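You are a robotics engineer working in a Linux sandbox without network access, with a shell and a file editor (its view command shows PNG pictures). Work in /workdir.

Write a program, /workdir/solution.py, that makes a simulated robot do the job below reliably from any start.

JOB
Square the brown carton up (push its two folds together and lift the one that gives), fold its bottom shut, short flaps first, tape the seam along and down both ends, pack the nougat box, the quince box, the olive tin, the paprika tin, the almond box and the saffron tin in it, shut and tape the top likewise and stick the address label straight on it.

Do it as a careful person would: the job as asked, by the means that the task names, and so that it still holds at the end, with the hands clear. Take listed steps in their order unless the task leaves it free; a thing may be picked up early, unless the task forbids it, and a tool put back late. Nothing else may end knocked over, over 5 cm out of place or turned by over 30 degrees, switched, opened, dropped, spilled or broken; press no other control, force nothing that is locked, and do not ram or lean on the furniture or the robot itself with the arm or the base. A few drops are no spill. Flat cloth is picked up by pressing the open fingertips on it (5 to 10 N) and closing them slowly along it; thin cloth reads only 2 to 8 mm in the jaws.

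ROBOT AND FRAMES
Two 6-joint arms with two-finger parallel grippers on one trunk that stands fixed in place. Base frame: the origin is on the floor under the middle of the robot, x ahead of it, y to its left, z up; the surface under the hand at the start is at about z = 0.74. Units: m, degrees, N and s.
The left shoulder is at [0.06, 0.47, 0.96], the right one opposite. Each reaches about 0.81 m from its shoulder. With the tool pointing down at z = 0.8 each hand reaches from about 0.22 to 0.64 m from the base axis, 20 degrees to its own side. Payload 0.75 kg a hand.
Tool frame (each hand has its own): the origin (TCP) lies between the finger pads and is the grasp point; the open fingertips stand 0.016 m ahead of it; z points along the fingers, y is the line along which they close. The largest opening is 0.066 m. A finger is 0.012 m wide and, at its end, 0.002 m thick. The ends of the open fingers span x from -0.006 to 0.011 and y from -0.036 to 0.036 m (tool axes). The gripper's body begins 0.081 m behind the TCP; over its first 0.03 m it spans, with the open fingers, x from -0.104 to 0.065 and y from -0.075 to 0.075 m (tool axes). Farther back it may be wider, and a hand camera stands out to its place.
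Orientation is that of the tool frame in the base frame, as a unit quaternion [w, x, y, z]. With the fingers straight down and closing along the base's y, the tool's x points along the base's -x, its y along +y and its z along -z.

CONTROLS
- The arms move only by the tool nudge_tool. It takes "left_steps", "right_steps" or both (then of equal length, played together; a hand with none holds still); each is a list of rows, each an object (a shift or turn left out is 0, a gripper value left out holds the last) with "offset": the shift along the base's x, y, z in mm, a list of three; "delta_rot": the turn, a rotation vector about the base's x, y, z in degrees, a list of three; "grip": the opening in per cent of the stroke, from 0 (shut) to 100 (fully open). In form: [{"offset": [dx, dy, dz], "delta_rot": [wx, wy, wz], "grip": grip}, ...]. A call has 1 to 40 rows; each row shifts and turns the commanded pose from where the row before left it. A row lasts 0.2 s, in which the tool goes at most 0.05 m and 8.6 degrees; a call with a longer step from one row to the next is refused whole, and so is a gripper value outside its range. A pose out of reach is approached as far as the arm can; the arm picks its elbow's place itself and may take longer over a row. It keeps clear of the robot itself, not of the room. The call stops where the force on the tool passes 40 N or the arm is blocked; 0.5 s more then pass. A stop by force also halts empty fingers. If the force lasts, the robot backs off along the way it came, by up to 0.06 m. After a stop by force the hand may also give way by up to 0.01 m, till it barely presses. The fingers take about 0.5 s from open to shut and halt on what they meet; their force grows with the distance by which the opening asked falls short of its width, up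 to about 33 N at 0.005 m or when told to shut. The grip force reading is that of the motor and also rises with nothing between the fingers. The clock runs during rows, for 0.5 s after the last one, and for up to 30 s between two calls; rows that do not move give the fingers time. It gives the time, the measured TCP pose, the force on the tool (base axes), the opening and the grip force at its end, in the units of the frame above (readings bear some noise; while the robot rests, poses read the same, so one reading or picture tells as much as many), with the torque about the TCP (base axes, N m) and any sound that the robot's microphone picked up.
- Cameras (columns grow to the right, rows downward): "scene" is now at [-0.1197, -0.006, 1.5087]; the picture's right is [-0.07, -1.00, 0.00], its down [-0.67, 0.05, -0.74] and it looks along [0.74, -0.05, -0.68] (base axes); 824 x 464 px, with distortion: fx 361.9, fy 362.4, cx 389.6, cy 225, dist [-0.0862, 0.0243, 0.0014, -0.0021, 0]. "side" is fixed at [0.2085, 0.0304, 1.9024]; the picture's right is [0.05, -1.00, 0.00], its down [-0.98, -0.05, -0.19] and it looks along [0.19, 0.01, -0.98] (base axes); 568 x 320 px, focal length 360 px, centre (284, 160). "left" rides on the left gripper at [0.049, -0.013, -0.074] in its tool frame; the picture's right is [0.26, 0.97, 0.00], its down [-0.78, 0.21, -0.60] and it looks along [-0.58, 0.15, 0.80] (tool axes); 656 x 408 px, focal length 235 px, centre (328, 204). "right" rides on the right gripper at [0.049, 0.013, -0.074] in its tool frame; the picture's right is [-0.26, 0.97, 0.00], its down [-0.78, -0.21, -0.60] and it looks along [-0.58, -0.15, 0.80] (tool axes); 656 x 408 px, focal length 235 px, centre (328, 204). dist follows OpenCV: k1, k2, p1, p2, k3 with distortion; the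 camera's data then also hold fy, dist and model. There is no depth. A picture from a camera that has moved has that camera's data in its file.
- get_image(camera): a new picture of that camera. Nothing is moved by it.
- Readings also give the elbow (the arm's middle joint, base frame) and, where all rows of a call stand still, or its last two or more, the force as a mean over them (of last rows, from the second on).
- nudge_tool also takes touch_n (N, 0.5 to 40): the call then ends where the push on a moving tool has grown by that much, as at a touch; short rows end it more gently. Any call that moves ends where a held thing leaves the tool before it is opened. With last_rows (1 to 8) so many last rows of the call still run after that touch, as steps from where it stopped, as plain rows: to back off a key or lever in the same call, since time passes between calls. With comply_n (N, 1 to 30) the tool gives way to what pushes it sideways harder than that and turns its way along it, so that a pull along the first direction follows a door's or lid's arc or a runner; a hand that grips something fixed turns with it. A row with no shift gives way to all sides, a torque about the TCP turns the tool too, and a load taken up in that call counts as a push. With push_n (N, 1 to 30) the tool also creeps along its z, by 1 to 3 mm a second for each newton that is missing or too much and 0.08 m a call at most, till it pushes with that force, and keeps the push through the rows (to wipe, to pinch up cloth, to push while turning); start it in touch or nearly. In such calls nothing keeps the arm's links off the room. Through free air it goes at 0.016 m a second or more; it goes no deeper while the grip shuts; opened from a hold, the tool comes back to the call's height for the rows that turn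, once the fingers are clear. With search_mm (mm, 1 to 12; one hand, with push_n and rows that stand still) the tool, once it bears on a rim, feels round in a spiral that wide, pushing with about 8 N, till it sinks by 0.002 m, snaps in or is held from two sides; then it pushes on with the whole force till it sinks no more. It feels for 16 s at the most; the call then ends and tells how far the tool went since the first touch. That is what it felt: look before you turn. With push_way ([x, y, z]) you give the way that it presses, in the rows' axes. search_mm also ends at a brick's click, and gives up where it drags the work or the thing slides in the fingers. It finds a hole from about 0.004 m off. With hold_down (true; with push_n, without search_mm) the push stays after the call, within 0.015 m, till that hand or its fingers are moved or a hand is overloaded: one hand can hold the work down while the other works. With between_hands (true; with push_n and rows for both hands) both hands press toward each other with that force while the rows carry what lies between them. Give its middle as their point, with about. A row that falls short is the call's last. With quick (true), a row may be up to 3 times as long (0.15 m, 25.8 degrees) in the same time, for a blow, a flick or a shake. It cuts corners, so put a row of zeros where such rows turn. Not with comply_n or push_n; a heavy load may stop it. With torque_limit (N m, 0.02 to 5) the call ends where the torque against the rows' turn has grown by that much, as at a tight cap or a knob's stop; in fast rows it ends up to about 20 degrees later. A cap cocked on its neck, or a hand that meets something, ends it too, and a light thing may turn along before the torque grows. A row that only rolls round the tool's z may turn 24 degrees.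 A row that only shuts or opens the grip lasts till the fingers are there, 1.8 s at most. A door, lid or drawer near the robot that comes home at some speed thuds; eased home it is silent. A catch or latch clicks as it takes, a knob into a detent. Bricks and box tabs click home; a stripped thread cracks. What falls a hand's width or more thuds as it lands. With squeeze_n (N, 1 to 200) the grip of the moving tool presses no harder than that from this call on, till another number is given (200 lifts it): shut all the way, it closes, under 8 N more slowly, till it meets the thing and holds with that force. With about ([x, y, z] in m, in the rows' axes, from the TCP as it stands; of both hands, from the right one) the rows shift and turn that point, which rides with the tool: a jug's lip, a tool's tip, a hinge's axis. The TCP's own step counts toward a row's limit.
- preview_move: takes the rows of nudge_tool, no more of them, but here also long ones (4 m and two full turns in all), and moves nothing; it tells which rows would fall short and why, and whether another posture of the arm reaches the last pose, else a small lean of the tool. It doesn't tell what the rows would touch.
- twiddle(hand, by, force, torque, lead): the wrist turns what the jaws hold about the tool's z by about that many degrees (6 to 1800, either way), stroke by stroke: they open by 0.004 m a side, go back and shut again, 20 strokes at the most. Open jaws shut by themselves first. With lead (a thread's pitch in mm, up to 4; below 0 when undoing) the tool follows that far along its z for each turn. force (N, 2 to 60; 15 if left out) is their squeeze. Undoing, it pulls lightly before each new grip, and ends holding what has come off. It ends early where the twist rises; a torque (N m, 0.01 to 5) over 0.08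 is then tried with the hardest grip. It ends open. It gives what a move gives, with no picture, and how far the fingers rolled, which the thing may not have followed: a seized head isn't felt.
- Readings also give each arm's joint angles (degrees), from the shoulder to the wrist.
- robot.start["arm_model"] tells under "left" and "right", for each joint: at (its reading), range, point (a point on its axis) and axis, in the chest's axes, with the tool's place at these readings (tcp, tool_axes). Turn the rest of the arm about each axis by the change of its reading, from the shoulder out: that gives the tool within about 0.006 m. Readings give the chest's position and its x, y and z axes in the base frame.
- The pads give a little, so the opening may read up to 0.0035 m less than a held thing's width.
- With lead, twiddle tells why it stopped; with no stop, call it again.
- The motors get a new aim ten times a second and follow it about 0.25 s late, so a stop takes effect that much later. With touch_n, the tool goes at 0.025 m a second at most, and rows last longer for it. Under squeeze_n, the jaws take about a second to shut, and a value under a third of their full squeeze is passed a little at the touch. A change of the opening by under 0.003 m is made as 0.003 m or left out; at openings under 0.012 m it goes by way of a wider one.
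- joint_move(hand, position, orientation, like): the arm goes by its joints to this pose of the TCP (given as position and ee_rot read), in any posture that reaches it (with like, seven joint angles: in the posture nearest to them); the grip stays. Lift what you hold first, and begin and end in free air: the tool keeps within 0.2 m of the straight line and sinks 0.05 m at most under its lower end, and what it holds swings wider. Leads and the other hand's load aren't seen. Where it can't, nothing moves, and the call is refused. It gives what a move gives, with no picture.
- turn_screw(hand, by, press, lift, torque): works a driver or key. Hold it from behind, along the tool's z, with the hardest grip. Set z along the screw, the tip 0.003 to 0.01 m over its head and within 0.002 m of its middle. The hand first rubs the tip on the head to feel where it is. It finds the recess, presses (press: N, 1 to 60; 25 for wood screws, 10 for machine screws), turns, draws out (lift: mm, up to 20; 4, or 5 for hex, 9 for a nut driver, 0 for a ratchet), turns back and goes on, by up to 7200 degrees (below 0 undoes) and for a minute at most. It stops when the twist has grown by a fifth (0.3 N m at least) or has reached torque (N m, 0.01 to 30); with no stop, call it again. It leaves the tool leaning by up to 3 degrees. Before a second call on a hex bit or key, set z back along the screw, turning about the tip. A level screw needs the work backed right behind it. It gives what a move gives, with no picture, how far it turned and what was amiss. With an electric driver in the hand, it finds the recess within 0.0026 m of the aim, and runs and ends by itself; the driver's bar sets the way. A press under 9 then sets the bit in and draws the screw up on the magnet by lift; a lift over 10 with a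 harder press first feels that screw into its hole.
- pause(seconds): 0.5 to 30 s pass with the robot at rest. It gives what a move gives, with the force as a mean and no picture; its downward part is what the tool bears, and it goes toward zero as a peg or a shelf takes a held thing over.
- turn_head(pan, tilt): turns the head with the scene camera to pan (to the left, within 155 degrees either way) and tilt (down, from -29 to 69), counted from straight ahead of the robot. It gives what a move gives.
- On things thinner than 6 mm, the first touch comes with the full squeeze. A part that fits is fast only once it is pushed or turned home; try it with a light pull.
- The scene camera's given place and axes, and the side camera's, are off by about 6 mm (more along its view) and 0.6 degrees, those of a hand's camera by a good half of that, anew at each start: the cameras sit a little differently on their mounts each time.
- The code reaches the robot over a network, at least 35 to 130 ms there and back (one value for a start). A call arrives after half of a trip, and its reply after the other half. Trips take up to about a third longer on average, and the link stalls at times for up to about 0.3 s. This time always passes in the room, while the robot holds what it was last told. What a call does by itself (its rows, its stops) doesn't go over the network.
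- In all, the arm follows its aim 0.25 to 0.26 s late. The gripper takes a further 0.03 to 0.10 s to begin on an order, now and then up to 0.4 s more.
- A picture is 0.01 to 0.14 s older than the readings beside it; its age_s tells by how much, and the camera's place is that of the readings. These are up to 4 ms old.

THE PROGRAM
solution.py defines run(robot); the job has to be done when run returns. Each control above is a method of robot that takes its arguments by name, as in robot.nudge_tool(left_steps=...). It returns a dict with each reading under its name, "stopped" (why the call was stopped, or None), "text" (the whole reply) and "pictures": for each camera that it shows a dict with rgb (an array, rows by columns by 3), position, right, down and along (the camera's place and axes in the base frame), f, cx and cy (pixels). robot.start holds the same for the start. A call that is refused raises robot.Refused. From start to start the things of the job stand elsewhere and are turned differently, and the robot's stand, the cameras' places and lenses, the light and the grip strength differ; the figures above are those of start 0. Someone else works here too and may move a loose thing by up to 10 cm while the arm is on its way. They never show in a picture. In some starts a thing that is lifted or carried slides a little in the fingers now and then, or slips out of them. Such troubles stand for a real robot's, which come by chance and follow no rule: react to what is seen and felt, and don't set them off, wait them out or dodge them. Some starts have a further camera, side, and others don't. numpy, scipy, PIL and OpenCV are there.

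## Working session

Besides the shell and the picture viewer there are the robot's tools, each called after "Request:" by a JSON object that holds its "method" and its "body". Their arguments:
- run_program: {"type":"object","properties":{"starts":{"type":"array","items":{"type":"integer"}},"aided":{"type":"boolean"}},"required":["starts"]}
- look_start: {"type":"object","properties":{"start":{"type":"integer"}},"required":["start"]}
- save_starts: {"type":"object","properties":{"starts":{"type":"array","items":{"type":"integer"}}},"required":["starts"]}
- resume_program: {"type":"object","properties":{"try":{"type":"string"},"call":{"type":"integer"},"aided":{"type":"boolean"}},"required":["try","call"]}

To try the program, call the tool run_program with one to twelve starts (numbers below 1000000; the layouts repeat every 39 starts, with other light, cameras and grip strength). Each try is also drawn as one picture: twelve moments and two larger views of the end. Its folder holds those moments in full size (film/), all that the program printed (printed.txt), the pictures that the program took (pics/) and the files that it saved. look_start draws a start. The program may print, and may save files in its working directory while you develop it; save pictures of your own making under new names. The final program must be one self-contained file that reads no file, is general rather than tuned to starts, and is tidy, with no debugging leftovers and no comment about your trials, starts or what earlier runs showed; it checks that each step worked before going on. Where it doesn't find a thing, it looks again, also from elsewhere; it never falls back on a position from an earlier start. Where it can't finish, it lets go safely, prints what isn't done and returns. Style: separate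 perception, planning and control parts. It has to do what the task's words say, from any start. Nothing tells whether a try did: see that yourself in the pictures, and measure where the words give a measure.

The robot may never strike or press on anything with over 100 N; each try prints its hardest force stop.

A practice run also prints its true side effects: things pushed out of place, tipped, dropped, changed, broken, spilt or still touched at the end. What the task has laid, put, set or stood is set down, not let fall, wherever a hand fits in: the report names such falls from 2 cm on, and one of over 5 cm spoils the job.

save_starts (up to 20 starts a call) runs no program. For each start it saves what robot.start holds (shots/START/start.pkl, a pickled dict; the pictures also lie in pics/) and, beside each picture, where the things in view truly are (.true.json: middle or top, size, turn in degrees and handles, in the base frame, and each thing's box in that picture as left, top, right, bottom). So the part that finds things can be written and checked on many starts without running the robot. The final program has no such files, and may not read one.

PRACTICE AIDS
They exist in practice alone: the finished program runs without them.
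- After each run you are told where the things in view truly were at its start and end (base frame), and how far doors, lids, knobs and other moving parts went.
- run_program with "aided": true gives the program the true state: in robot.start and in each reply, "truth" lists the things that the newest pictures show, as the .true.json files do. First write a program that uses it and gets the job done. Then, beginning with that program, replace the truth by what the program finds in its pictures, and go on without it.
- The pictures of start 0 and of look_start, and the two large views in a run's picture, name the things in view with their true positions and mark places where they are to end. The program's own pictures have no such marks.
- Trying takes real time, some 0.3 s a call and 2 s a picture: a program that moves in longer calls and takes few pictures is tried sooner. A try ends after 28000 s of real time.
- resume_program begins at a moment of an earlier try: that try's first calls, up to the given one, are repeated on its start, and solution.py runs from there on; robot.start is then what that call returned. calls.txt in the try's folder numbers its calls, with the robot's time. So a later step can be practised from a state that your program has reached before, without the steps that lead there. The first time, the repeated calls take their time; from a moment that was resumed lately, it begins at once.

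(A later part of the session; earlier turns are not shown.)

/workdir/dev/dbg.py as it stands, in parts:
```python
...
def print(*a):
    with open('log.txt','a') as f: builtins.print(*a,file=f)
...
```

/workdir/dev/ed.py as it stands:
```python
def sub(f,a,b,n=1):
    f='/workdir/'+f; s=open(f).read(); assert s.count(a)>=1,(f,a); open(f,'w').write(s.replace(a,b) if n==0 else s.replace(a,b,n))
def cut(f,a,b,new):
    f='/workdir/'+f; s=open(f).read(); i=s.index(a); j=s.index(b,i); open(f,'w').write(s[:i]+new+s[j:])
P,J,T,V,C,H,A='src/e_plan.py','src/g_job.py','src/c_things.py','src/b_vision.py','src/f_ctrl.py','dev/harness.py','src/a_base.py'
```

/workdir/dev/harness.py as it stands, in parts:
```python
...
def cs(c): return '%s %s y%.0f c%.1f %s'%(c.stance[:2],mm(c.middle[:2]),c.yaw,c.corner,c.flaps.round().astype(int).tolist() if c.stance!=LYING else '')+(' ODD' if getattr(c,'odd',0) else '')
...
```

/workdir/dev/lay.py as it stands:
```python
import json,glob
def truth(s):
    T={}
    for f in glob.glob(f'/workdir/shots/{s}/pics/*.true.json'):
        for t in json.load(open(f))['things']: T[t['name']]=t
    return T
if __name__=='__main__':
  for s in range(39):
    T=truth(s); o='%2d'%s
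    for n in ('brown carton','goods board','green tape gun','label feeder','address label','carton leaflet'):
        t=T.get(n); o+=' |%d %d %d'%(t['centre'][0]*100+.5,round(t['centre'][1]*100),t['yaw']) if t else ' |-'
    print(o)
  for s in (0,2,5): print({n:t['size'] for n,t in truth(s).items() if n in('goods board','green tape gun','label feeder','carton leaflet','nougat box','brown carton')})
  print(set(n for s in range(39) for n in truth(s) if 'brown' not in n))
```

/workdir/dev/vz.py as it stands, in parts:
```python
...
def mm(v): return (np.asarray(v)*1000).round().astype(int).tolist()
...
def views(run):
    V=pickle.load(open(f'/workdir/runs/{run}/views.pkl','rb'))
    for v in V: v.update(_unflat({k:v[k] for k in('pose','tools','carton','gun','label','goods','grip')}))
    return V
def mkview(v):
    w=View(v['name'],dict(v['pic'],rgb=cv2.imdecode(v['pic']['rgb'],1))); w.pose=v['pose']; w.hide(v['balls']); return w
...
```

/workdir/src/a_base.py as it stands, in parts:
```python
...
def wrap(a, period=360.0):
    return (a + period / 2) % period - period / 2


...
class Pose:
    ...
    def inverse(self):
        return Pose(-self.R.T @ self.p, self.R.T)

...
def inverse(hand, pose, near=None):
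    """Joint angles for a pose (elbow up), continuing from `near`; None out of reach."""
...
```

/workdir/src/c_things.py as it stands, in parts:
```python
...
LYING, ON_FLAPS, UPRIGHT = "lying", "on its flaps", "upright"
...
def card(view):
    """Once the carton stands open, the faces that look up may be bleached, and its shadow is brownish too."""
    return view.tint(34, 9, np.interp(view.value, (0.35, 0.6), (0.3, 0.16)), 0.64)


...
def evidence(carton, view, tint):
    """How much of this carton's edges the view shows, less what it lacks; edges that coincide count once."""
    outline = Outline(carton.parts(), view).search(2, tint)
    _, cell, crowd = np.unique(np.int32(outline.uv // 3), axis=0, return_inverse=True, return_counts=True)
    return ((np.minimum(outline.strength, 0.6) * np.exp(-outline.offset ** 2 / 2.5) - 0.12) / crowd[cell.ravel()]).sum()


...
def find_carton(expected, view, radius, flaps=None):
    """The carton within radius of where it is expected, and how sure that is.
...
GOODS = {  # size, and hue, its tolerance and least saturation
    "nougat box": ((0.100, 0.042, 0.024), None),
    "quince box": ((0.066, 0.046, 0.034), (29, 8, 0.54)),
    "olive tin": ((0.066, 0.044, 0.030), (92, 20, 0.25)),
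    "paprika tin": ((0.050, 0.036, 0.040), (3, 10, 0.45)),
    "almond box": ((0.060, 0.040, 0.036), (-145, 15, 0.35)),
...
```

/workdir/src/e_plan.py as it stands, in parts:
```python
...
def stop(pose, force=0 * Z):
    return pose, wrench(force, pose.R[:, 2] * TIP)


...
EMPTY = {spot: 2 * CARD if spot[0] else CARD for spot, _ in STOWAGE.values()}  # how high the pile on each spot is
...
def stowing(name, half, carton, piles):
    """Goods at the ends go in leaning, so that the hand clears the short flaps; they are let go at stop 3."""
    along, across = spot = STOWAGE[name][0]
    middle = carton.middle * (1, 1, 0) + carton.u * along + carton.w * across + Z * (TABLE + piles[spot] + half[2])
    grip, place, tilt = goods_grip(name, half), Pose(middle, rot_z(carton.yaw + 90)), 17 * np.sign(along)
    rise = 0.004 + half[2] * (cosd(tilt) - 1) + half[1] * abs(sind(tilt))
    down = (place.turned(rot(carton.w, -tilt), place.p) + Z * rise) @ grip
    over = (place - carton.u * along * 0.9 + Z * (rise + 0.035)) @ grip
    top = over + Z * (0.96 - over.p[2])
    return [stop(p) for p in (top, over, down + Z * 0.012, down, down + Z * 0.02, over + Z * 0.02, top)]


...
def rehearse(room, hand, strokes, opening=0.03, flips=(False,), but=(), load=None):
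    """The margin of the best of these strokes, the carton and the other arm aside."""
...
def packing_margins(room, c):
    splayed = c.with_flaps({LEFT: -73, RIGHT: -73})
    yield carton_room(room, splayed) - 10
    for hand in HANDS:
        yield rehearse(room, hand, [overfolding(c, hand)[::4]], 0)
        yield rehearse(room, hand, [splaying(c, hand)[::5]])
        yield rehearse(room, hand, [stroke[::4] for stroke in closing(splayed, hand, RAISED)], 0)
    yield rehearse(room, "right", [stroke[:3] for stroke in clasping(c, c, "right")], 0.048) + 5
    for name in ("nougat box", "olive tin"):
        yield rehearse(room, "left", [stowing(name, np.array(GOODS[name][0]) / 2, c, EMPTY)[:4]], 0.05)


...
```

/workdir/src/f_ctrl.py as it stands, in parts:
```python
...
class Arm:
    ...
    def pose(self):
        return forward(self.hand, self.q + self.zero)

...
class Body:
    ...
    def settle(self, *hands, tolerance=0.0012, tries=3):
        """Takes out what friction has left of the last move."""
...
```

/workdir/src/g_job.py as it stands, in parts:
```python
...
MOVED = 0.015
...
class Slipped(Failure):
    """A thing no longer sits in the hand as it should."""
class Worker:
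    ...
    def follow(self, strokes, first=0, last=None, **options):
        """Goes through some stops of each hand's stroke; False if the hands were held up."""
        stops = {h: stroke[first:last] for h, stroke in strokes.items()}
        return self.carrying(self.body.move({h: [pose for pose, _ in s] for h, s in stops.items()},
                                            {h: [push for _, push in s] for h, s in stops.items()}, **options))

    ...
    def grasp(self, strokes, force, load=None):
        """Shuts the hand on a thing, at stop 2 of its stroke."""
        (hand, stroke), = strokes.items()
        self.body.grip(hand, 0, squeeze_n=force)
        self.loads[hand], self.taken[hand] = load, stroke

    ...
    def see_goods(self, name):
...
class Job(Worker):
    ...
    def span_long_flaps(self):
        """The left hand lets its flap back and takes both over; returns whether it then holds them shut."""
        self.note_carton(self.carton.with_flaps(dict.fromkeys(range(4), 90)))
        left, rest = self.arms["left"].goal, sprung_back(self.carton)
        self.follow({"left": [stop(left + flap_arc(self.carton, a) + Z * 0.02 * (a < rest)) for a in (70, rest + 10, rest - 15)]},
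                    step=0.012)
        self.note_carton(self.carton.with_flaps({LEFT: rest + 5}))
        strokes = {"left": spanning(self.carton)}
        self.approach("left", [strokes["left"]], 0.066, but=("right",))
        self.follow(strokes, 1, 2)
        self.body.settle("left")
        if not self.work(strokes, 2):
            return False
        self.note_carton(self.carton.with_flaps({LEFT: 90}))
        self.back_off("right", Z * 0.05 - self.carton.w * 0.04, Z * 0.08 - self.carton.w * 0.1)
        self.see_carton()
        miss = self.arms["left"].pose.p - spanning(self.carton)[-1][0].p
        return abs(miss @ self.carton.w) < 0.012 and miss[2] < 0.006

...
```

View /workdir/tmp/a.png

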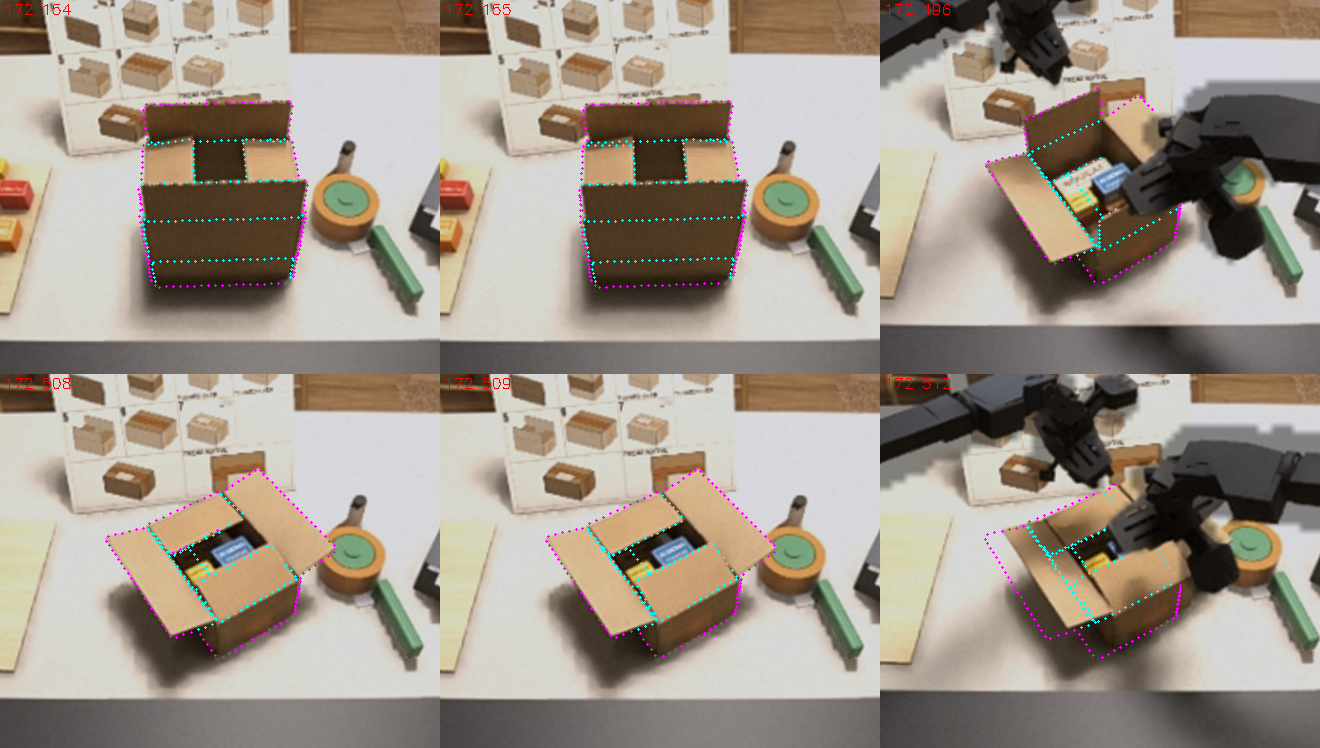

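```bash
cd /workdir && export PYTHONPATH=dev:tmp:$PYTHONPATH OMP_NUM_THREADS=1 && cat > tmp/r2.py <<'EOF'
from vz import *
import sys,glob,os
for d in sorted(sum((glob.glob('runs/%s*'%r) for r in sys.argv[1:]),[])):
    run=os.path.basename(d); V=views(run); o={}
    for v in V:
        c=v['carton']
        if c is None or c.stance!=UPRIGHT: continue
        for n in GOODS:
            t=v['T'].get(n)
            if t:
                p=c.pose.inverse()@(t['centre']+v['off'])
                if abs(p[0])<.11 and abs(p[1])<.075:
                    e=(*mm(p[:2]),round(t['centre'][2]*1000-740),round(wrap(t['yaw']-c.yaw-90,180)),t['tilt']); L=o.setdefault(n,[])
                    if not L or np.abs(np.subtract(L[-1][1],e)).max()>5: L.append((v['n'],e))
    print(run[-3:],' | '.join('%s %s'%(n[:3],' > '.join('%d:%d,%d,%d y%d t%d'%(k,*e) for k,e in L[:3])) for n,L in o.items() if n[:3] in ('nou','oli') or any(e[4]>4 for k,e in L)))
EOF
python3 tmp/r2.py 112 109 | cut -c1-260
```

```text
152 
158 nou 504:5,-4,206 y1 t1 > 513:57,6,19 y-1 t0 > 532:57,-2,19 y-1 t0 | oli 554:-6,25,210 y0 t0 > 561:-60,25,22 y-4 t0
161 
166 nou 273:8,1,207 y0 t1 > 281:58,1,19 y-1 t0 > 400:57,-5,19 y0 t0 | oli 308:-4,22,213 y1 t0 > 314:-61,21,22 y-1 t0
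167 nou 276:0,-3,212 y-1 t1 > 283:57,-1,19 y0 t0 | oli 307:-9,25,212 y1 t1 > 316:-64,26,22 y-1 t0 > 393:-67,16,22 y3 t0
168 nou 299:2,-7,206 y-1 t1 > 308:56,0,19 y-2 t0 > 325:56,-6,19 y-2 t0 | oli 334:-7,20,211 y-3 t1 > 340:-61,19,22 y2 t0 | saf 382:-5,36,208 y-2 t7 > 393:-2,36,56 y-3 t0 > 434:-8,37,56 y0 t0
170 
171 
173 nou 259:3,-6,202 y0 t5 > 268:60,-6,19 y0 t0 | oli 309:-9,25,210 y0 t0 > 318:-63,22,22 y1 t0 > 430:-65,16,22 y4 t0
174 nou 280:3,-3,209 y0 t0 > 287:59,0,19 y-2 t0 > 351:61,-6,19 y-2 t0 | qui 296:-8,-32,212 y-1 t1 > 305:1,-31,21 y0 t0 > 321:-23,-32,29 y-19 t85 | oli 312:-9,16,209 y1 t1 > 321:-61,19,22 y5 t0 > 449:-60,-3,22 y11 t0 | alm 360:-6,-30,212 y0 t1 > 367:19,-33,45 y
175 nou 333:3,-5,212 y0 t3 > 342:56,-3,19 y-1 t0 | oli 368:-8,22,215 y-2 t1 > 377:-60,22,22 y-2 t0 | pap 386:-2,34,209 y0 t5 > 395:-1,33,24 y0 t0
177 nou 247:3,-6,211 y1 t1 > 254:58,-1,19 y0 t0 > 383:55,-7,19 y1 t0 | oli 291:-9,19,213 y1 t0 > 300:-64,23,22 y1 t0
152 nou 300:2,-3,207 y-1 t1 > 309:55,1,20 y-2 t0 > 386:55,-5,19 y-1 t0 | oli 343:-5,24,207 y1 t2 > 352:-56,26,22 y5 t0
161 nou 270:6,-5,213 y1 t1 > 279:59,3,19 y1 t0 > 385:59,-3,19 y1 t0 | oli 306:-6,25,216 y1 t1 > 315:-63,23,22 y-1 t0
170 nou 264:7,-2,210 y-1 t2 > 272:58,1,19 y0 t0 > 488:70,2,19 y3 t0 | oli 314:-5,23,216 y0 t1 > 322:-57,23,22 y0 t0
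171 nou 287:4,-2,209 y-1 t0 > 296:57,4,19 y-1 t0 > 403:60,-2,19 y-2 t0 | qui 302:-3,-27,207 y-1 t6 > 311:3,-27,21 y-1 t0 > 329:8,-31,22 y-10 t5 | oli 320:-9,21,212 y-1 t1 > 329:-59,21,22 y-2 t0 | alm 366:0,-29,206 y-1 t1 > 373:-2,-27,57 y-1 t5
172 nou 405:2,-7,206 y0 t1 > 414:57,-6,21 y0 t2 > 515:56,-35,19 y0 t0 | oli 437:-9,17,213 y-1 t0 > 446:-48,22,40 y18 t33 > 461:-70,7,35 y29 t56 | alm 467:-5,-30,208 y0 t5 > 475:2,-26,56 y-1 t0 > 515:3,-55,56 y0 t0
178 nou 269:2,-2,202 y-1 t2 > 278:58,1,19 y1 t0 | oli 304:-9,21,212 y2 t0 > 312:-62,22,22 y3 t0
179 nou 294:1,-51,209 y-1 t1 > 303:53,-33,53 y-13 t50 > 311:51,-25,53 y-17 t50 | oli 326:-7,22,212 y-3 t1 > 335:-63,24,22 y1 t0
180 nou 285:3,-2,209 y-1 t0 > 294:56,-4,19 y-1 t0 | oli 318:-7,22,216 y2 t2 > 325:-61,22,22 y-1 t0 | saf 369:-2,37,209 y-2 t7 > 380:0,39,56 y-3 t0
181 nou 295:5,-1,209 y0 t1 > 302:59,-1,19 y1 t0 > 441:53,1,19 y4 t0 | oli 341:-8,25,208 y1 t1 > 350:-63,25,22 y-1 t0 > 441:-69,22,22 y2 t0
183 nou 273:4,1,212 y-1 t1 > 282:56,4,19 y-1 t0 > 332:58,-3,19 y-1 t0 | oli 323:-6,25,215 y-1 t0 > 332:-62,23,22 y-3 t0 > 403:-68,28,22 y-1 t0
184 nou 264:9,-1,214 y-1 t1 > 271:57,3,19 y-2 t0 > 323:58,-3,19 y-2 t0 | oli 297:-6,24,213 y-1 t1 > 306:-60,24,22 y-1 t0
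185 nou 290:1,-3,211 y-1 t1 > 298:54,-1,19 y-1 t0 > 314:62,-5,19 y0 t0 | oli 323:-9,25,211 y-1 t1 > 332:-60,27,22 y-2 t0
```

```bash
cd /workdir && export PYTHONPATH=dev:tmp:$PYTHONPATH OMP_NUM_THREADS=1 && cat > tmp/e.py <<'EOF'
from ed import *
sub(P,'''    over = (place - carton.u * along * 0.9 + Z * (rise + 0.035)) @ grip
    top = over + Z * (0.96 - over.p[2])
    return [stop(p) for p in (top, over, down + Z * 0.012, down, down + Z * 0.02, over + Z * 0.02, top)]''',
'''    over = (place - carton.u * along * 0.9 + Z * (rise + 0.045)) @ grip
    top = over + Z * (0.96 - over.p[2]) + carton.w * max(-across, 0)
    return [stop(p) for p in (top, over, down + Z * 0.034, down, down + Z * 0.02, over + Z * 0.01, top)]''')
sub(P,'''    for name in ("nougat box", "olive tin"):
        yield rehearse(room, "left", [stowing(name, np.array(GOODS[name][0]) / 2, c, EMPTY)[:4]], 0.05)''',
'''    for name in ("nougat box", "olive tin", "almond box"):
        yield rehearse(room, "left", [stowing(name, np.array(GOODS[name][0]) / 2, c, EMPTY)[:4]], 0.05)''')
sub(J,'''        self.body.settle("left")
        self.follow(strokes, 2, 3, step=0.012)
        self.grasp(strokes, 10''','''        self.body.settle("left")
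        if self.see_goods(name) > MOVED:
            self.follow(strokes, 0, 1)
            raise Slipped(f"the {name} has been moved")
        self.follow(strokes, 2, 3, step=0.012)
        self.grasp(strokes, 10''')
EOF
python3 tmp/e.py; grep -n "^def card\|^def brown" -A5 src/*.py; grep -n "^def match" -A28 src/b_vision.py; grep -n "^def fit" -A26 src/b_vision.py
python3 - <<'EOF'
from vz import *
V=views('112_start172'); v=[v for v in V if v['n']==512][0]; w=mkview(v); c=v['carton']
for r in (.02,.008,.001):
    f,b=find_carton(c,w,r); print(r,cs(f),round(b,2),round(evidence(f,w,card(w)),1))
EOF
```

```text
src/c_things.py:11:def brown(view):
src/c_things.py-12-    return view.tint(32, 8, 0.24, 0.62)
src/c_things.py-13-
src/c_things.py-14-
src/c_things.py:15:def card(view):
src/c_things.py-16-    """Once the carton stands open, the faces that look up may be bleached, and its shadow is brownish too."""
src/c_things.py-17-    return view.tint(34, 9, np.interp(view.value, (0.35, 0.6), (0.3, 0.16)), 0.64)
src/c_things.py-18-
src/c_things.py-19-
src/c_things.py-20-class Carton:
293:def match(view, likeness, model, middle, radius, yaws, cell=0.003, unlike=0):
294-    """Seeks a thing within radius of middle, by its likeness in each pixel.
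295-
296-    model turns (x, y, yaw) into parts, of which the first so many are unlike the thing.
297-    Returns the best (x, y, yaw) and its score, 1 at best.
298-    """
299-    eye, shadows = view.pose.p, []
300-    for yaw in yaws:
301-        rays = [part.corners() - eye for part in model(vec(*middle[:2], yaw))]
302-        shadows.append([(eye + r * (middle[2] - eye[2]) / np.minimum(r[:, 2:], -0.02) - middle)[:, :2] for r in rays])
303-    border = 0.012
304-    half = int(np.ceil((max(np.abs(s).max() for shadow in shadows for s in shadow) + border) / cell)) + 1
305-    seen = view.on_plane(2 * likeness - 1, middle, (round(radius / cell) + half) * cell, cell)
306-    best = (-9.0, None)
307-    for yaw, shadow in zip(yaws, shadows):
308-        inside = np.zeros((2 * half + 1,) * 2, np.float32)
309-        for i, points in reversed(list(enumerate(shadow))):
310-            cv2.fillConvexPoly(inside, cv2.convexHull(np.int32((points / cell + half) * 16)), int(i >= unlike), shift=4)
311-        ring = cv2.dilate(inside, disc(border / cell)) - inside
312-        scores = cv2.matchTemplate(seen, 0.6 * inside / inside.sum() - 0.4 * ring / ring.sum(), cv2.TM_CCORR)
313-        _, score, _, place = cv2.minMaxLoc(scores)
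314-        if score > best[0]:
315-            best = (score, vec(*(middle[:2] + (np.array(place) - len(scores) // 2) * cell), yaw))
316-    return best[1], best[0]
317-
318-
319-def edge_gauge(view, blur):
320-    """A function that tells how well an outline lies on edges of the picture, for each set of places of its points."""
321-    soft = np.log(cv2.GaussianBlur(view.rgb, (0, 0), blur) + 0.15)
--
332:def match_edges(view, model, guess, radius, turn, screens=(), cell=0.002):
333-    """The (x, y, yaw) near the guess at which the model's edges lie best on edges of the picture."""
334-    gauge = edge_gauge(view, max(0.6 * cell * view.focal[0] / norm(view.pose.p - model(guess)[0].pose.p), 0.8))
335-    steps = np.arange(-radius, radius + 1e-6, cell)
336-    shifts = np.array([(x, y, 0) for x in steps for y in steps])
337-    best = (-1.0, guess)
338-    for yaw in guess[2] + np.arange(-turn, turn + 1, 4):
339-        outline = Outline(model(vec(*guess[:2], yaw)), view, screens=screens)
340-        if len(outline.uv) > 10:
341-            scores = gauge(outline, outline.points + shifts[:, None])
342-            if scores.max() > best[0]:
343-                best = (scores.max(), vec(*(guess[:2] + shifts[scores.argmax(), :2]), yaw))
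344-    return best[1], best[0]
255:def fit(model, guess, spread, views, tint=None, reaches=(10, 6, 3, 2), cameras=None, screens=(), prior=None):
256-    """Adjusts the numbers of a model till its edges lie on those in the views.
257-
258-    model turns the numbers into parts, cameras (if given) into the views' poses; spread tells how
259-    far each may be off. Returns them and the share of the rim that was found where it should be.
260-    """
261-    x, spread = np.array(guess, float), np.array(spread, float)
262-    prior = x.copy() if prior is None else prior
263-    tints = [tint and tint(view) for view in views]
264-
265-    def misses(x):
266-        parts, poses = model(x), cameras(x) if cameras else [None] * len(views)
267-        return np.concatenate([outline.misses(parts, pose) for outline, pose in zip(outlines, poses)])
268-
269-    for reach in reaches:
270-        for view, pose in zip(views, cameras(x) if cameras else ()):
271-            view.pose = pose
272-        outlines = [Outline(model(x), view, screens=screens).search(reach, t) for view, t in zip(views, tints)]
273-        trust = ramp(np.concatenate([outline.strength for outline in outlines]), 0.15, 0.5)
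274-        left = misses(x)
275-        slopes = np.array([(misses(x + d * 1e-3) - left) / 1e-3 for d in np.diag(spread)]).T
276-        move = np.zeros(len(x))
277-        for scale in np.linspace(max(reach / 2, 0.7), max(reach / 6, 0.7), 6):
278-            weighted = slopes.T * trust / (1 + ((left + slopes @ move) / scale) ** 2) / (4 + scale ** 2)
279-            move = -np.linalg.solve(weighted @ slopes + np.eye(len(x)), weighted @ left + (x - prior) / spread)
280-        x = x + move * spread
281-    for view, pose in zip(views, cameras(x) if cameras else ()):
0.02 up [404, 30] y32 c89.8 [88, -74, 73, -77] 0.33 12.9
0.008 up [419, 5] y33 c90.3 [87, -74, 73, -77] 0.73 34.5
0.001 up [419, 5] y33 c90.4 [87, -74, 73, -77] 0.73 34.2
```

```bash
cd /workdir && wc -l src/*.py dev/harness.py && cat src/c_things.py
```

```text
   212 src/a_base.py
   344 src/b_vision.py
   424 src/c_things.py
    90 src/d_eyes.py
   760 src/e_plan.py
   259 src/f_ctrl.py
   873 src/g_job.py
   171 dev/harness.py
  3133 total

# ======================================================================================
# Perception: the things of the job
# ======================================================================================

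LYING, ON_FLAPS, UPRIGHT = "lying", "on its flaps", "upright"
LENGTH, WIDTH, HEIGHT, CARD, FLAP = 0.21, 0.14, 0.096, 0.004, 0.071
FAR, LEFT, NEAR, RIGHT = range(4)


def brown(view):
    return view.tint(32, 8, 0.24, 0.62)


def card(view):
    """Once the carton stands open, the faces that look up may be bleached, and its shadow is brownish too."""
    return view.tint(34, 9, np.interp(view.value, (0.35, 0.6), (0.3, 0.16)), 0.64)


class Carton:
    """The carton as a tube: x along its long walls, z toward the end that is being worked on.

    corner is the angle between the walls; flaps tells how far those of that end are folded in.
    """

    def __init__(self, x, y, yaw, corner, stance, flaps=(0, 0, 0, 0)):
        self.numbers, self.stance, self.flaps = vec(x, y, yaw, corner), stance, np.array(flaps, float)
        self.yaw, self.corner, self.u = yaw, corner, heading(yaw)
        self.w = cross(Z, self.u)
        if stance == LYING:
            self.pose = Pose(vec(x, y, TABLE + CARD + WIDTH / 2 * sind(corner)), frame(-self.w, x=self.u))
        else:
            self.pose = Pose(vec(x, y, TABLE + HEIGHT / 2 + (FLAP if stance == ON_FLAPS else CARD / 2)), rot_z(yaw))
        self.middle = self.pose.p
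        self.top = self.middle + Z * (HEIGHT + CARD) / 2

    def moved(self, numbers):
        return Carton(*numbers, *self.numbers[len(numbers):], self.stance, self.flaps)

    def gap(self, other):
        """How far the other is from it, a turn counting by the way of its corners."""
        return norm(other.numbers[:2] - self.numbers[:2]) + 0.002 * abs(other.yaw - self.yaw)

    def opened(self, corner=90):
        return self.moved((*self.numbers[:3], corner))

    def with_flaps(self, angles):
        return Carton(*self.numbers, self.stance, [angles.get(side, old) for side, old in enumerate(self.flaps)])

    def facing(self, yaw):
        """The same standing carton, with its x the way that is nearer to yaw."""
        halves = round((yaw - self.yaw) / 180)
        return Carton(*self.numbers + (0, 0, 180 * halves, 0), self.stance, np.roll(self.flaps, 2 * halves))

    def wall(self, side):
        """The middle of a wall, with its y outward."""
        slant = heading(self.corner)
        centre, along = (slant * WIDTH / 2, X) if side % 2 else (X * LENGTH / 2, -slant)
        sign = 1 if side < 2 else -1
        out = cross(Z, along)
        return self.pose @ Pose(sign * (centre + out * CARD / 2), np.column_stack([sign * along, sign * out, Z]))

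    def hinge(self, side, end=1):
        """The middle of a flap's crease, with its y outward and its z along the unfolded flap."""
        return self.wall(side) @ Pose(Z * end * (HEIGHT / 2 - (0 if side % 2 else CARD)), np.diag([end, 1.0, end]))

    def flap(self, side, angle, end=1):
        pose = self.hinge(side, end) @ Pose(np.zeros(3), rot_x(angle)) @ Pose(Z * (FLAP + 0.001) / 2, np.eye(3))
        return Box(pose, ((LENGTH if side % 2 else WIDTH) / 2 - 0.0025, CARD / 2, (FLAP - 0.001) / 2))

    def parts(self):
        """The four flaps of the working end, the walls, and the other flaps."""
        return ([self.flap(side, self.flaps[side]) for side in range(4)]
                + [Box(self.wall(side), ((LENGTH if side % 2 else WIDTH) / 2, CARD / 2, HEIGHT / 2)) for side in range(4)]
                + ([self.flap(side, 90, -1) for side in (LEFT, RIGHT)] if self.stance == UPRIGHT else
                   [self.flap(side, 0, -1) for side in range(4)]))

    def model(self, numbers):
        return self.moved(numbers).parts()


def find_flat_carton(view):
    """The flat carton anywhere before the robot, and how sure that is."""
    flat = Carton(0.42, 0.05, 0, 2, LYING)
    rough, _ = match(view, brown(view), flat.model, flat.middle, 0.25, range(-180, 0, 6), 0.006)
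    place, backing = fit(flat.model, rough, (0.02, 0.02, 6), [view], brown, (8, 5, 3))
    return flat.moved(place), backing


def by_its_creases(flat, views):
    """The flat carton turned so that its x points to the fold that gives, as the slots of its upper side tell."""
    def darkness(carton, view):
        uv = view.project(carton.pose @ np.array([(-0.035 + dx, 0.004, z) for dx in (-0.012, -0.002, 0, 0.002, 0.012)
                                                  for z in (-0.1, -0.085, -0.07, 0.07, 0.085, 0.1)])).reshape(5, -1, 2)
        shade = sample(view.rgb.mean(2), uv)
        return ((np.minimum(shade[0], shade[4]) - shade[1:4].min(0)) * sample(view.clear, uv).min(0)).sum()

    return max((flat, flat.moved(flat.numbers + (0, 0, 180, 0))), key=lambda c: sum(darkness(c, view) for view in views))


def evidence(carton, view, tint):
    """How much of this carton's edges the view shows, less what it lacks; edges that coincide count once."""
    outline = Outline(carton.parts(), view).search(2, tint)
    _, cell, crowd = np.unique(np.int32(outline.uv // 3), axis=0, return_inverse=True, return_counts=True)
    return ((np.minimum(outline.strength, 0.6) * np.exp(-outline.offset ** 2 / 2.5) - 0.12) / crowd[cell.ravel()]).sum()


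def wrong_shade(carton, view, side):
    """How much brighter or darker a flap shows than its slope allows: the light comes from above."""
    parts, eye = carton.parts(), view.pose.p
    flap = parts[side]
    face = flap.pose.R[:, 1] * np.sign((eye - flap.pose.p) @ flap.pose.R[:, 1])
    points = flap.pose @ (flap.half * [(x, 0, z) for x in np.linspace(-0.8, 0.8, 7) for z in (-0.5, 0, 0.5)]) + face * 0.003
    uv = view.project(points)[None]
    seen = ~np.any([part.blocks(eye, points) for part in parts], axis=0) & (sample(view.clear, uv)[0] > 0.99)
    shade = np.median(sample(view.value, uv)[0, seen]) if seen.sum() > 3 else np.nan
    return np.nan_to_num(np.clip(abs(shade - 0.33 - 0.45 * max(face[2], 0)) - 0.08, 0, 0.2))


def find_carton(expected, view, radius, flaps=None):
    """The carton within radius of where it is expected, and how sure that is.

    flaps: for each side whose flap may have moved, the least and the greatest angle.
    """
    colour = brown if expected.corner < 15 else card
    tint, flaps, turn = colour(view), flaps or {}, min(90, 15 + 400 * radius)
    place, _ = match(view, tint, expected.model, expected.middle, radius, expected.yaw + np.arange(-turn, turn + 1, 4), 0.004)
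    x, _ = fit(expected.model, np.r_[place, expected.corner], (0.008, 0.008, 4, 3), [view], colour, (6, 4, 3))
    carton = expected.moved(x)
    spread = np.r_[0.004, 0.004, 2, 3, [5 if side in flaps else 2 for side in range(4)]]
    for _ in range(2 if flaps else 1):
        for side, (least, most) in flaps.items():
            carton = max((carton.with_flaps({side: a}) for a in np.arange(most, least - 1, -4)),
                         key=lambda c: evidence(c, view, tint) - 50 * wrong_shade(c, view, side)
                         - min(0.1 * abs(c.flaps[side] - expected.flaps[side]), 3))
        x, backing = fit(lambda x: Carton(*x[:4], expected.stance, x[4:]).parts(), np.r_[carton.numbers, carton.flaps],
                         spread, [view], colour, (3, 2, 2), prior=np.r_[carton.numbers[:3], expected.corner, carton.flaps])
        carton = Carton(*x[:4], expected.stance, x[4:])
    return carton, backing


def find_lying_carton(expected, view):
    """The carton on its side, however far it stands open."""
    def score(corner):
        guess = Carton(*expected.numbers[:3], corner, LYING)
        place, likeness = match(view, brown(view), guess.model, guess.middle, 0.1, guess.yaw + np.arange(-24, 25, 6), 0.005)
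        return likeness, guess.moved(place)

    guesses = sorted(map(score, (2, 20, 40, 55, 70, 82, 91, 100)), key=lambda item: -item[0])
    return max((find_carton(guess, view, 0.01) for _, guess in guesses[:3]),
               key=lambda item: item[1] - min(0.015 * abs(item[0].corner - expected.corner), 0.1))


GOODS = {  # size, and hue, its tolerance and least saturation
    "nougat box": ((0.100, 0.042, 0.024), None),
    "quince box": ((0.066, 0.046, 0.034), (29, 8, 0.54)),
    "olive tin": ((0.066, 0.044, 0.030), (92, 20, 0.25)),
    "paprika tin": ((0.050, 0.036, 0.040), (3, 10, 0.45)),
    "almond box": ((0.060, 0.040, 0.036), (-145, 15, 0.35)),
    "saffron tin": ((0.042, 0.034, 0.024), (50, 7, 0.55)),
}
BOARD = vec(0.2, 0.3, 0.01)


def lying_box(size, foot):
    """The model of a box that stands level; a fourth number, if any, raises it."""
    return lambda x: [Box(Pose(vec(x[0], x[1], foot + size[2] / 2 + sum(x[3:])), rot_z(x[2])), np.array(size) / 2)]


def pale_wood(view):
    return view.tint(41, 7, 0.12, 0.31)


def lettered_cream(view):
    """Pale, with dark lettering near."""
    stroke = disc(max(2, 0.007 * view.focal[0] / (view.pose.p[2] - TABLE)))
    paper = cv2.morphologyEx(view.rgb, cv2.MORPH_CLOSE, stroke)
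    light = paper.max(2)
    pale = ramp((light - paper.min(2)) / (light + 0.03), 0.19, 0.11) * ramp(light, 0.6, 0.8)
    ink = ramp((paper - view.rgb).mean(2) / (light + 0.03), 0.08, 0.2) * cv2.erode(pale, disc(1))
    return np.float32(pale * ramp(cv2.blur(cv2.dilate(ink, stroke), (2 * len(stroke) - 1,) * 2), 0.05, 0.4))


def goods_tint(name, view):
    colour = GOODS[name][1]
    return colour and view.tint(*colour)


def yaw_of(pose):
    return atan2d(pose.R[1, 0], pose.R[0, 0])


def find_goods(name, view, middle, radius, foot, size=None):
    """One of the goods as a box, and how sure that is."""
    size, tint = GOODS[name][0] if size is None else size, goods_tint(name, view)
    model = lying_box(size, foot)
    sought = lying_box((*size[:2], 0), foot + size[2]) if tint is None else model
    likeness, place = lettered_cream(view) if tint is None else tint, middle
    for span in (radius, 0.02):
        place, score = match(view, likeness, sought, vec(*place[:2], foot + size[2]), span, range(0, 180, 6), 0.002)
    place, backing = fit(model, place, (0.005, 0.005, 6), [view], lambda view: tint, (4, 3, 2))
    return model(place)[0], min(2 * score, 0.3 + backing)


def box_close_up(box, view, screens=()):
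    """A box that is roughly known, by its edges alone: from near, glare takes its colours."""
    model = lying_box(2 * box.half, box.pose.p[2] - box.half[2])
    place, score = match_edges(view, model, vec(*box.pose.p[:2], yaw_of(box.pose)), 0.03, 88, screens)
    place, _ = fit(model, place, (0.003, 0.003, 4), [view], None, (3, 2), screens=screens)
    return model(place)[0], score


def find_moved_goods(name, box, view, before, middle):
    """Where one of the goods has got to since the view before: its old place, if no other shows a change."""
    colour = GOODS[name][1]
    likeness = ramp(np.abs(cv2.blur(view.rgb - before.rgb, (3, 3))).max(2), 0.04, 0.1) * before.clear
    if colour:
        likeness = likeness * view.tint(colour[0], colour[1] + 8, 0.65 * colour[2])
    likeness = cv2.fillConvexPoly(np.float32(likeness), cv2.convexHull(np.int32(view.project(box.corners()))), 0.5)
    place = middle
    for span in (0.4, 0.03):
        place, _ = match(view, likeness, lying_box(2 * box.half, TABLE + 0.005), vec(*place[:2], TABLE + 0.02), span,
                         range(0, 180, 15), 0.004)
    return place


def foot_at(place, board):
    """The height of what a thing stands on there."""
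    return TABLE + BOARD[2] * (board.distance(vec(*place[:2], TABLE + BOARD[2])[None])[0] < 0.002)


def box_on_any_face(name, place, board, overview, views, screens):
    """One of the goods that lies about here, as two close views agree on it, and how sure that is."""
    long, wide, high = GOODS[name][0]
    found = []
    for size in ((long, wide, high), (long, high, wide), (max(wide, high), min(wide, high), long)):
        rough = find_goods(name, overview, place, 0.08, foot_at(place, board), size)[0].pose.p
        for x in (place, vec(*rough[:2], 0))[:1 + (norm(rough[:2] - place[:2]) > 0.012)]:
            (box, score), (other, more) = (box_close_up(lying_box(size, foot_at(x, board))(x)[0], view, screens) for view in views)
            taken = any(screen.distance(box.pose.p[None])[0] < 0.003 for screen in screens)
            found.append((box, (score + more) / 2 - 10 * norm(box.pose.p - other.pose.p) - 0.3 * taken))
    return max(found, key=lambda item: item[1])


def find_board(view):
    model = lying_box(BOARD, TABLE)
    wares = np.max([goods_tint(name, view) for name in GOODS if GOODS[name][1]], axis=0)
    likeness = np.maximum(pale_wood(view), 0.8 * wares)
    place, score = match(view, likeness, model, vec(0.48, 0.38, TABLE), 0.25, range(0, 180, 5), 0.005)
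    place, _ = fit(model, place, (0.01, 0.01, 5), [view], pale_wood, (5, 3))
    return model(place), 2 * score


ROLLER = 0.012
GUN_HEIGHT = TABLE + 0.029
GUN_CENTRE = vec(-0.141, 0.049, 0)
GUN_BALLS = np.array([(0, 0, 0, 0.027), (-0.041, 0.015, 0, 0.034), (-0.105, 0.058, 0, 0.06), (-0.161, 0.032, 0, 0.035)]
                     + [(x, 0.032, 0, 0.019) for x in (-0.21, -0.245, -0.28)])


def gun_parts(pose):
    """The hub, handle and roll of the tape gun: its origin is in the roller, x to the nose, y to the roll."""
    def at(*place):
        return pose @ Pose(vec(*place), np.eye(3))

    return [Cylinder(at(-0.105, 0.058, 0), 0.038, 0.0255), Box(at(-0.229, 0.032, 0), (0.0645, 0.009, 0.0155)),
            Cylinder(at(-0.105, 0.058, 0), 0.054, 0.025)]


def whole_gun(pose):
    return gun_parts(pose) + [Box(pose @ Pose(vec(-0.086, 0.009, 0), np.eye(3)), (0.098, 0.025, 0.029))]


def lying_gun(x):
    """The gun's pose on the table, from the place of its middle."""
    return Pose(vec(x[0], x[1], GUN_HEIGHT), rot_z(x[2])) @ Pose(-GUN_CENTRE, np.eye(3))


def gun_green(view):
    return view.tint(145, 25, 0.17)


def gun_colours(view):
    return np.maximum(gun_green(view), view.tint(30, 9, 0.46))


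def find_gun(view, middle, radius):
    def greens(x):
        hub, handle, _ = gun_parts(lying_gun(x))
        return [Cylinder(hub.pose + Z * hub.half[2], hub.half[0], 0), handle]

    place = middle
    for span, yaws in ((radius, range(-180, 180, 8)), (0.02, None)):
        place, score = match(view, gun_green(view), greens, vec(*place[:2], GUN_HEIGHT + 0.02), span,
                             yaws or place[2] + np.arange(-8, 9, 2))
    return gun_close_up(lying_gun(place), view)[0], 1.5 * score


def gun_close_up(gun, view):
    """The lying gun whose place is known to a centimetre or two."""
    reach = 0.022 * view.focal[0] / norm(view.pose.p - gun.p)
    place, _ = fit(lambda x: gun_parts(lying_gun(x)), vec(*(gun @ GUN_CENTRE)[:2], yaw_of(gun)), (0.008, 0.008, 4), [view],
                   gun_colours, np.geomspace(reach, 2, 5).round().astype(int))
    return lying_gun(place), support(gun_parts(lying_gun(place)), [view])


GUN_PLATE = [(-0.182, 0.0125), (0.002, -0.008), (0.004, 0.005), (-0.071, 0.07), (-0.182, 0.07)]


def held_gun_parts(pose):
    """From aside, the side plate, the roller and the tape that leads to it show too."""
    return gun_parts(pose) + [Sheet(pose - pose.R[:, 2] * 0.028, GUN_PLATE), Cylinder(pose, ROLLER, 0.025),
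                              Box(pose @ Pose(vec(-0.034, 0.037, 0), rot_z(-63.6)), (0.05, 0, 0.025))]


def find_held_gun(gun, held_at, view, screens):
    """The gun, which may have slid and twisted about this point of its handle, and how sure that is."""
    def slid(x):
        return gun @ Pose(held_at + x[:3], from_rotvec(x[3:])) @ Pose(-held_at, np.eye(3))

    def model(x):
        return held_gun_parts(slid(x))

    gauge, outline = edge_gauge(view, 1.0), Outline(model(np.zeros(6)), view, screens=screens)
    if len(outline.uv) < 30:
        return gun, 0
    small = [(slide, 0, rise, -lever * skew, twist, lever) for slide in np.arange(-0.008, 0.013, 0.004) for rise in (-0.003, 0, 0.003)
             for twist in np.arange(-9, 9.1, 1.5) for lever in np.arange(-6, 6.1, 1.5) for skew in (0, 1)]
    large = [(slide, 0, rise, 0, twist, lever) for slide in np.arange(-0.008, 0.029, 0.006) for rise in np.arange(-0.039, 0.01, 0.004)
             for twist in np.arange(-25, 25.1, 2) for lever in (-2, 1)]
    slips, points = np.array(small + large), gun.inverse() @ outline.points - held_at
    turns = Rotation.from_rotvec(slips[:, 3:], degrees=True).as_matrix()
    places = gun @ (points @ turns.transpose(0, 2, 1) + held_at + slips[:, None, :3])
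    scores, handle = gauge(outline, places), outline.rim & (outline.index == 1)
    if handle.sum() > 3:
        green, uv, out = gun_green(view), view.project(places[:, handle]), outline.normal[handle] * 2
        scores = scores + 0.3 * (sample(green, uv - out) - sample(green, uv + out)).mean(1)
    best = (scores - np.minimum(0.02 * ((slips / (0.004, 1, 0.003, 6, 4, 3)) ** 2).sum(1), 0.15)).argmax()
    x, _ = fit(model, slips[best], (0.003, 0.001, 0.002, 1.5, 2, 2), [view], None, (2, 2), screens=screens)
    return slid(x), scores[best]


def gapes(carton, view):
    """Whether the dark inside shows where the right flap should lie."""
    points = [carton.top + carton.u * along - carton.w * aside for along in np.linspace(-0.03, 0.02, 6) for aside in (0.03, 0.04, 0.05)]
    return np.median(sample(view.value, view.project(np.array(points))[None])) < 0.36


def tape_contrast(view, middle, along, across):
    """How much the colour of a patch on the seam differs from that of the card on both its sides."""
    grid = np.stack(np.meshgrid(np.linspace(-0.004, 0.004, 4), np.linspace(-0.007, 0.007, 7)), -1) @ np.array([along, across])
    shades = [np.log(np.median(sample(view.rgb, view.project(middle + across * aside + grid)), (0, 1)) + 0.02)
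              for aside in (-0.046, -0.009, 0.009, 0.046)]
    step = (shades[1] + shades[2] - shades[0] - shades[3]) / 2
    return norm(step - step.mean())


def tape_on_lid(carton, view):
    """Glare may hide a part of it."""
    return np.median([tape_contrast(view, carton.top + carton.u * along, carton.u, carton.w) for along in np.linspace(-0.09, 0.09, 7)])


def tape_on_end(carton, view, side):
    wall = carton.wall(side)
    return min(tape_contrast(view, wall @ vec(0, CARD / 2, HEIGHT / 2 - depth), Z, wall.R[:, 0]) for depth in (0.018, 0.03))


LABEL = vec(0.09, 0.06, 0)
LABEL_HEIGHT = TABLE + 0.0755
FEEDER = vec(0.1086, 0.118, 0.074)


def feeder_parts(x):
    """The label and the feeder under it, from the label's middle and the way into the feeder; a fourth number raises them."""
    label = Pose(vec(x[0], x[1], LABEL_HEIGHT + sum(x[3:])), rot_z(x[2]))
    return [Box(label, LABEL / 2), Box(label @ Pose(vec(0.0425, 0, -0.0385), np.eye(3)), FEEDER / 2)]


def slate(view):
    bluish = np.maximum(ramp(view.saturation, 0.25, 0.15), ramp(np.abs(wrap(view.hue + 140)), 45, 30))
    return np.float32(ramp(view.value, 0.74, 0.6) * bluish)


def find_feeder(views, middle, radius):
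    view, place = views[0], middle
    for span in (radius, 0.02):
        place, score = match(view, slate(view), feeder_parts, vec(*place[:2], LABEL_HEIGHT), span, range(-84, 85, 6), unlike=1)
    body = feeder_parts(place)[1].pose.p
    guesses = [vec(*(body - 0.0425 * heading(yaw))[:2], yaw) for yaw in place[2] + vec(0, 90, -90) if abs(yaw) < 100]
    place, _ = max((match_edges(view, feeder_parts, guess, 0.024, 12) for guess in guesses), key=lambda item: item[1])
    place, backing = fit(feeder_parts, place, (0.004, 0.004, 4), views, None, (4, 3, 2))
    return feeder_parts(place), min(2 * score, 0.3 + backing)


def feeder_close_up(label, view):
    """The feeder whose place is nearly known, also in height, and how sure that is."""
    guess = vec(*label.pose.p[:2], yaw_of(label.pose), label.pose.p[2] - LABEL_HEIGHT)
    place, backing = fit(feeder_parts, guess, (0.004, 0.004, 2, 0.004), [view], None, (8, 5, 3, 2))
    return feeder_parts(place), backing


def is_white(view, middle):
    """Whether the label shows round this point."""
    uv = view.project(middle + np.stack(np.meshgrid(*[np.linspace(-0.012, 0.012, 7)] * 2, [0]), -1)[:, :, 0])
    return np.mean((sample(view.value, uv) > 0.72) & (sample(view.saturation, uv) < 0.16)) > 0.5


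def leaflet_parts(x):
    """The leaflet on its stand, from the middle of its foot."""
    foot = Pose(vec(x[0], x[1], TABLE), rot_z(x[2]) @ rot_y(33))
    return [Box(foot @ Pose(Z * 0.158, np.eye(3)), (0.003, 0.21, 0.158))]


def find_leaflet(view):
    """By its rows of drawings on white."""
    stroke = disc(0.036 * view.focal[0])
    paper = cv2.morphologyEx(view.rgb.min(2), cv2.MORPH_CLOSE, stroke)
    drawn = ramp(paper - view.rgb.min(2), 0.15, 0.3)
    likeness = np.float32(ramp(paper, 0.6, 0.75) * ramp(cv2.morphologyEx(drawn, cv2.MORPH_CLOSE, stroke), 0.2, 0.6))
    place = vec(0.66, 0.05)
    for radius in (0.25, 0.08, 0.03):
        place, score = match(view, likeness, leaflet_parts, vec(*place[:2], TABLE), radius, range(-30, 31, 6), 0.008)
    place, _ = fit(leaflet_parts, place, (0.02, 0.02, 5), [view], None, (8, 5, 3))
    return leaflet_parts(place), 2 * score
```

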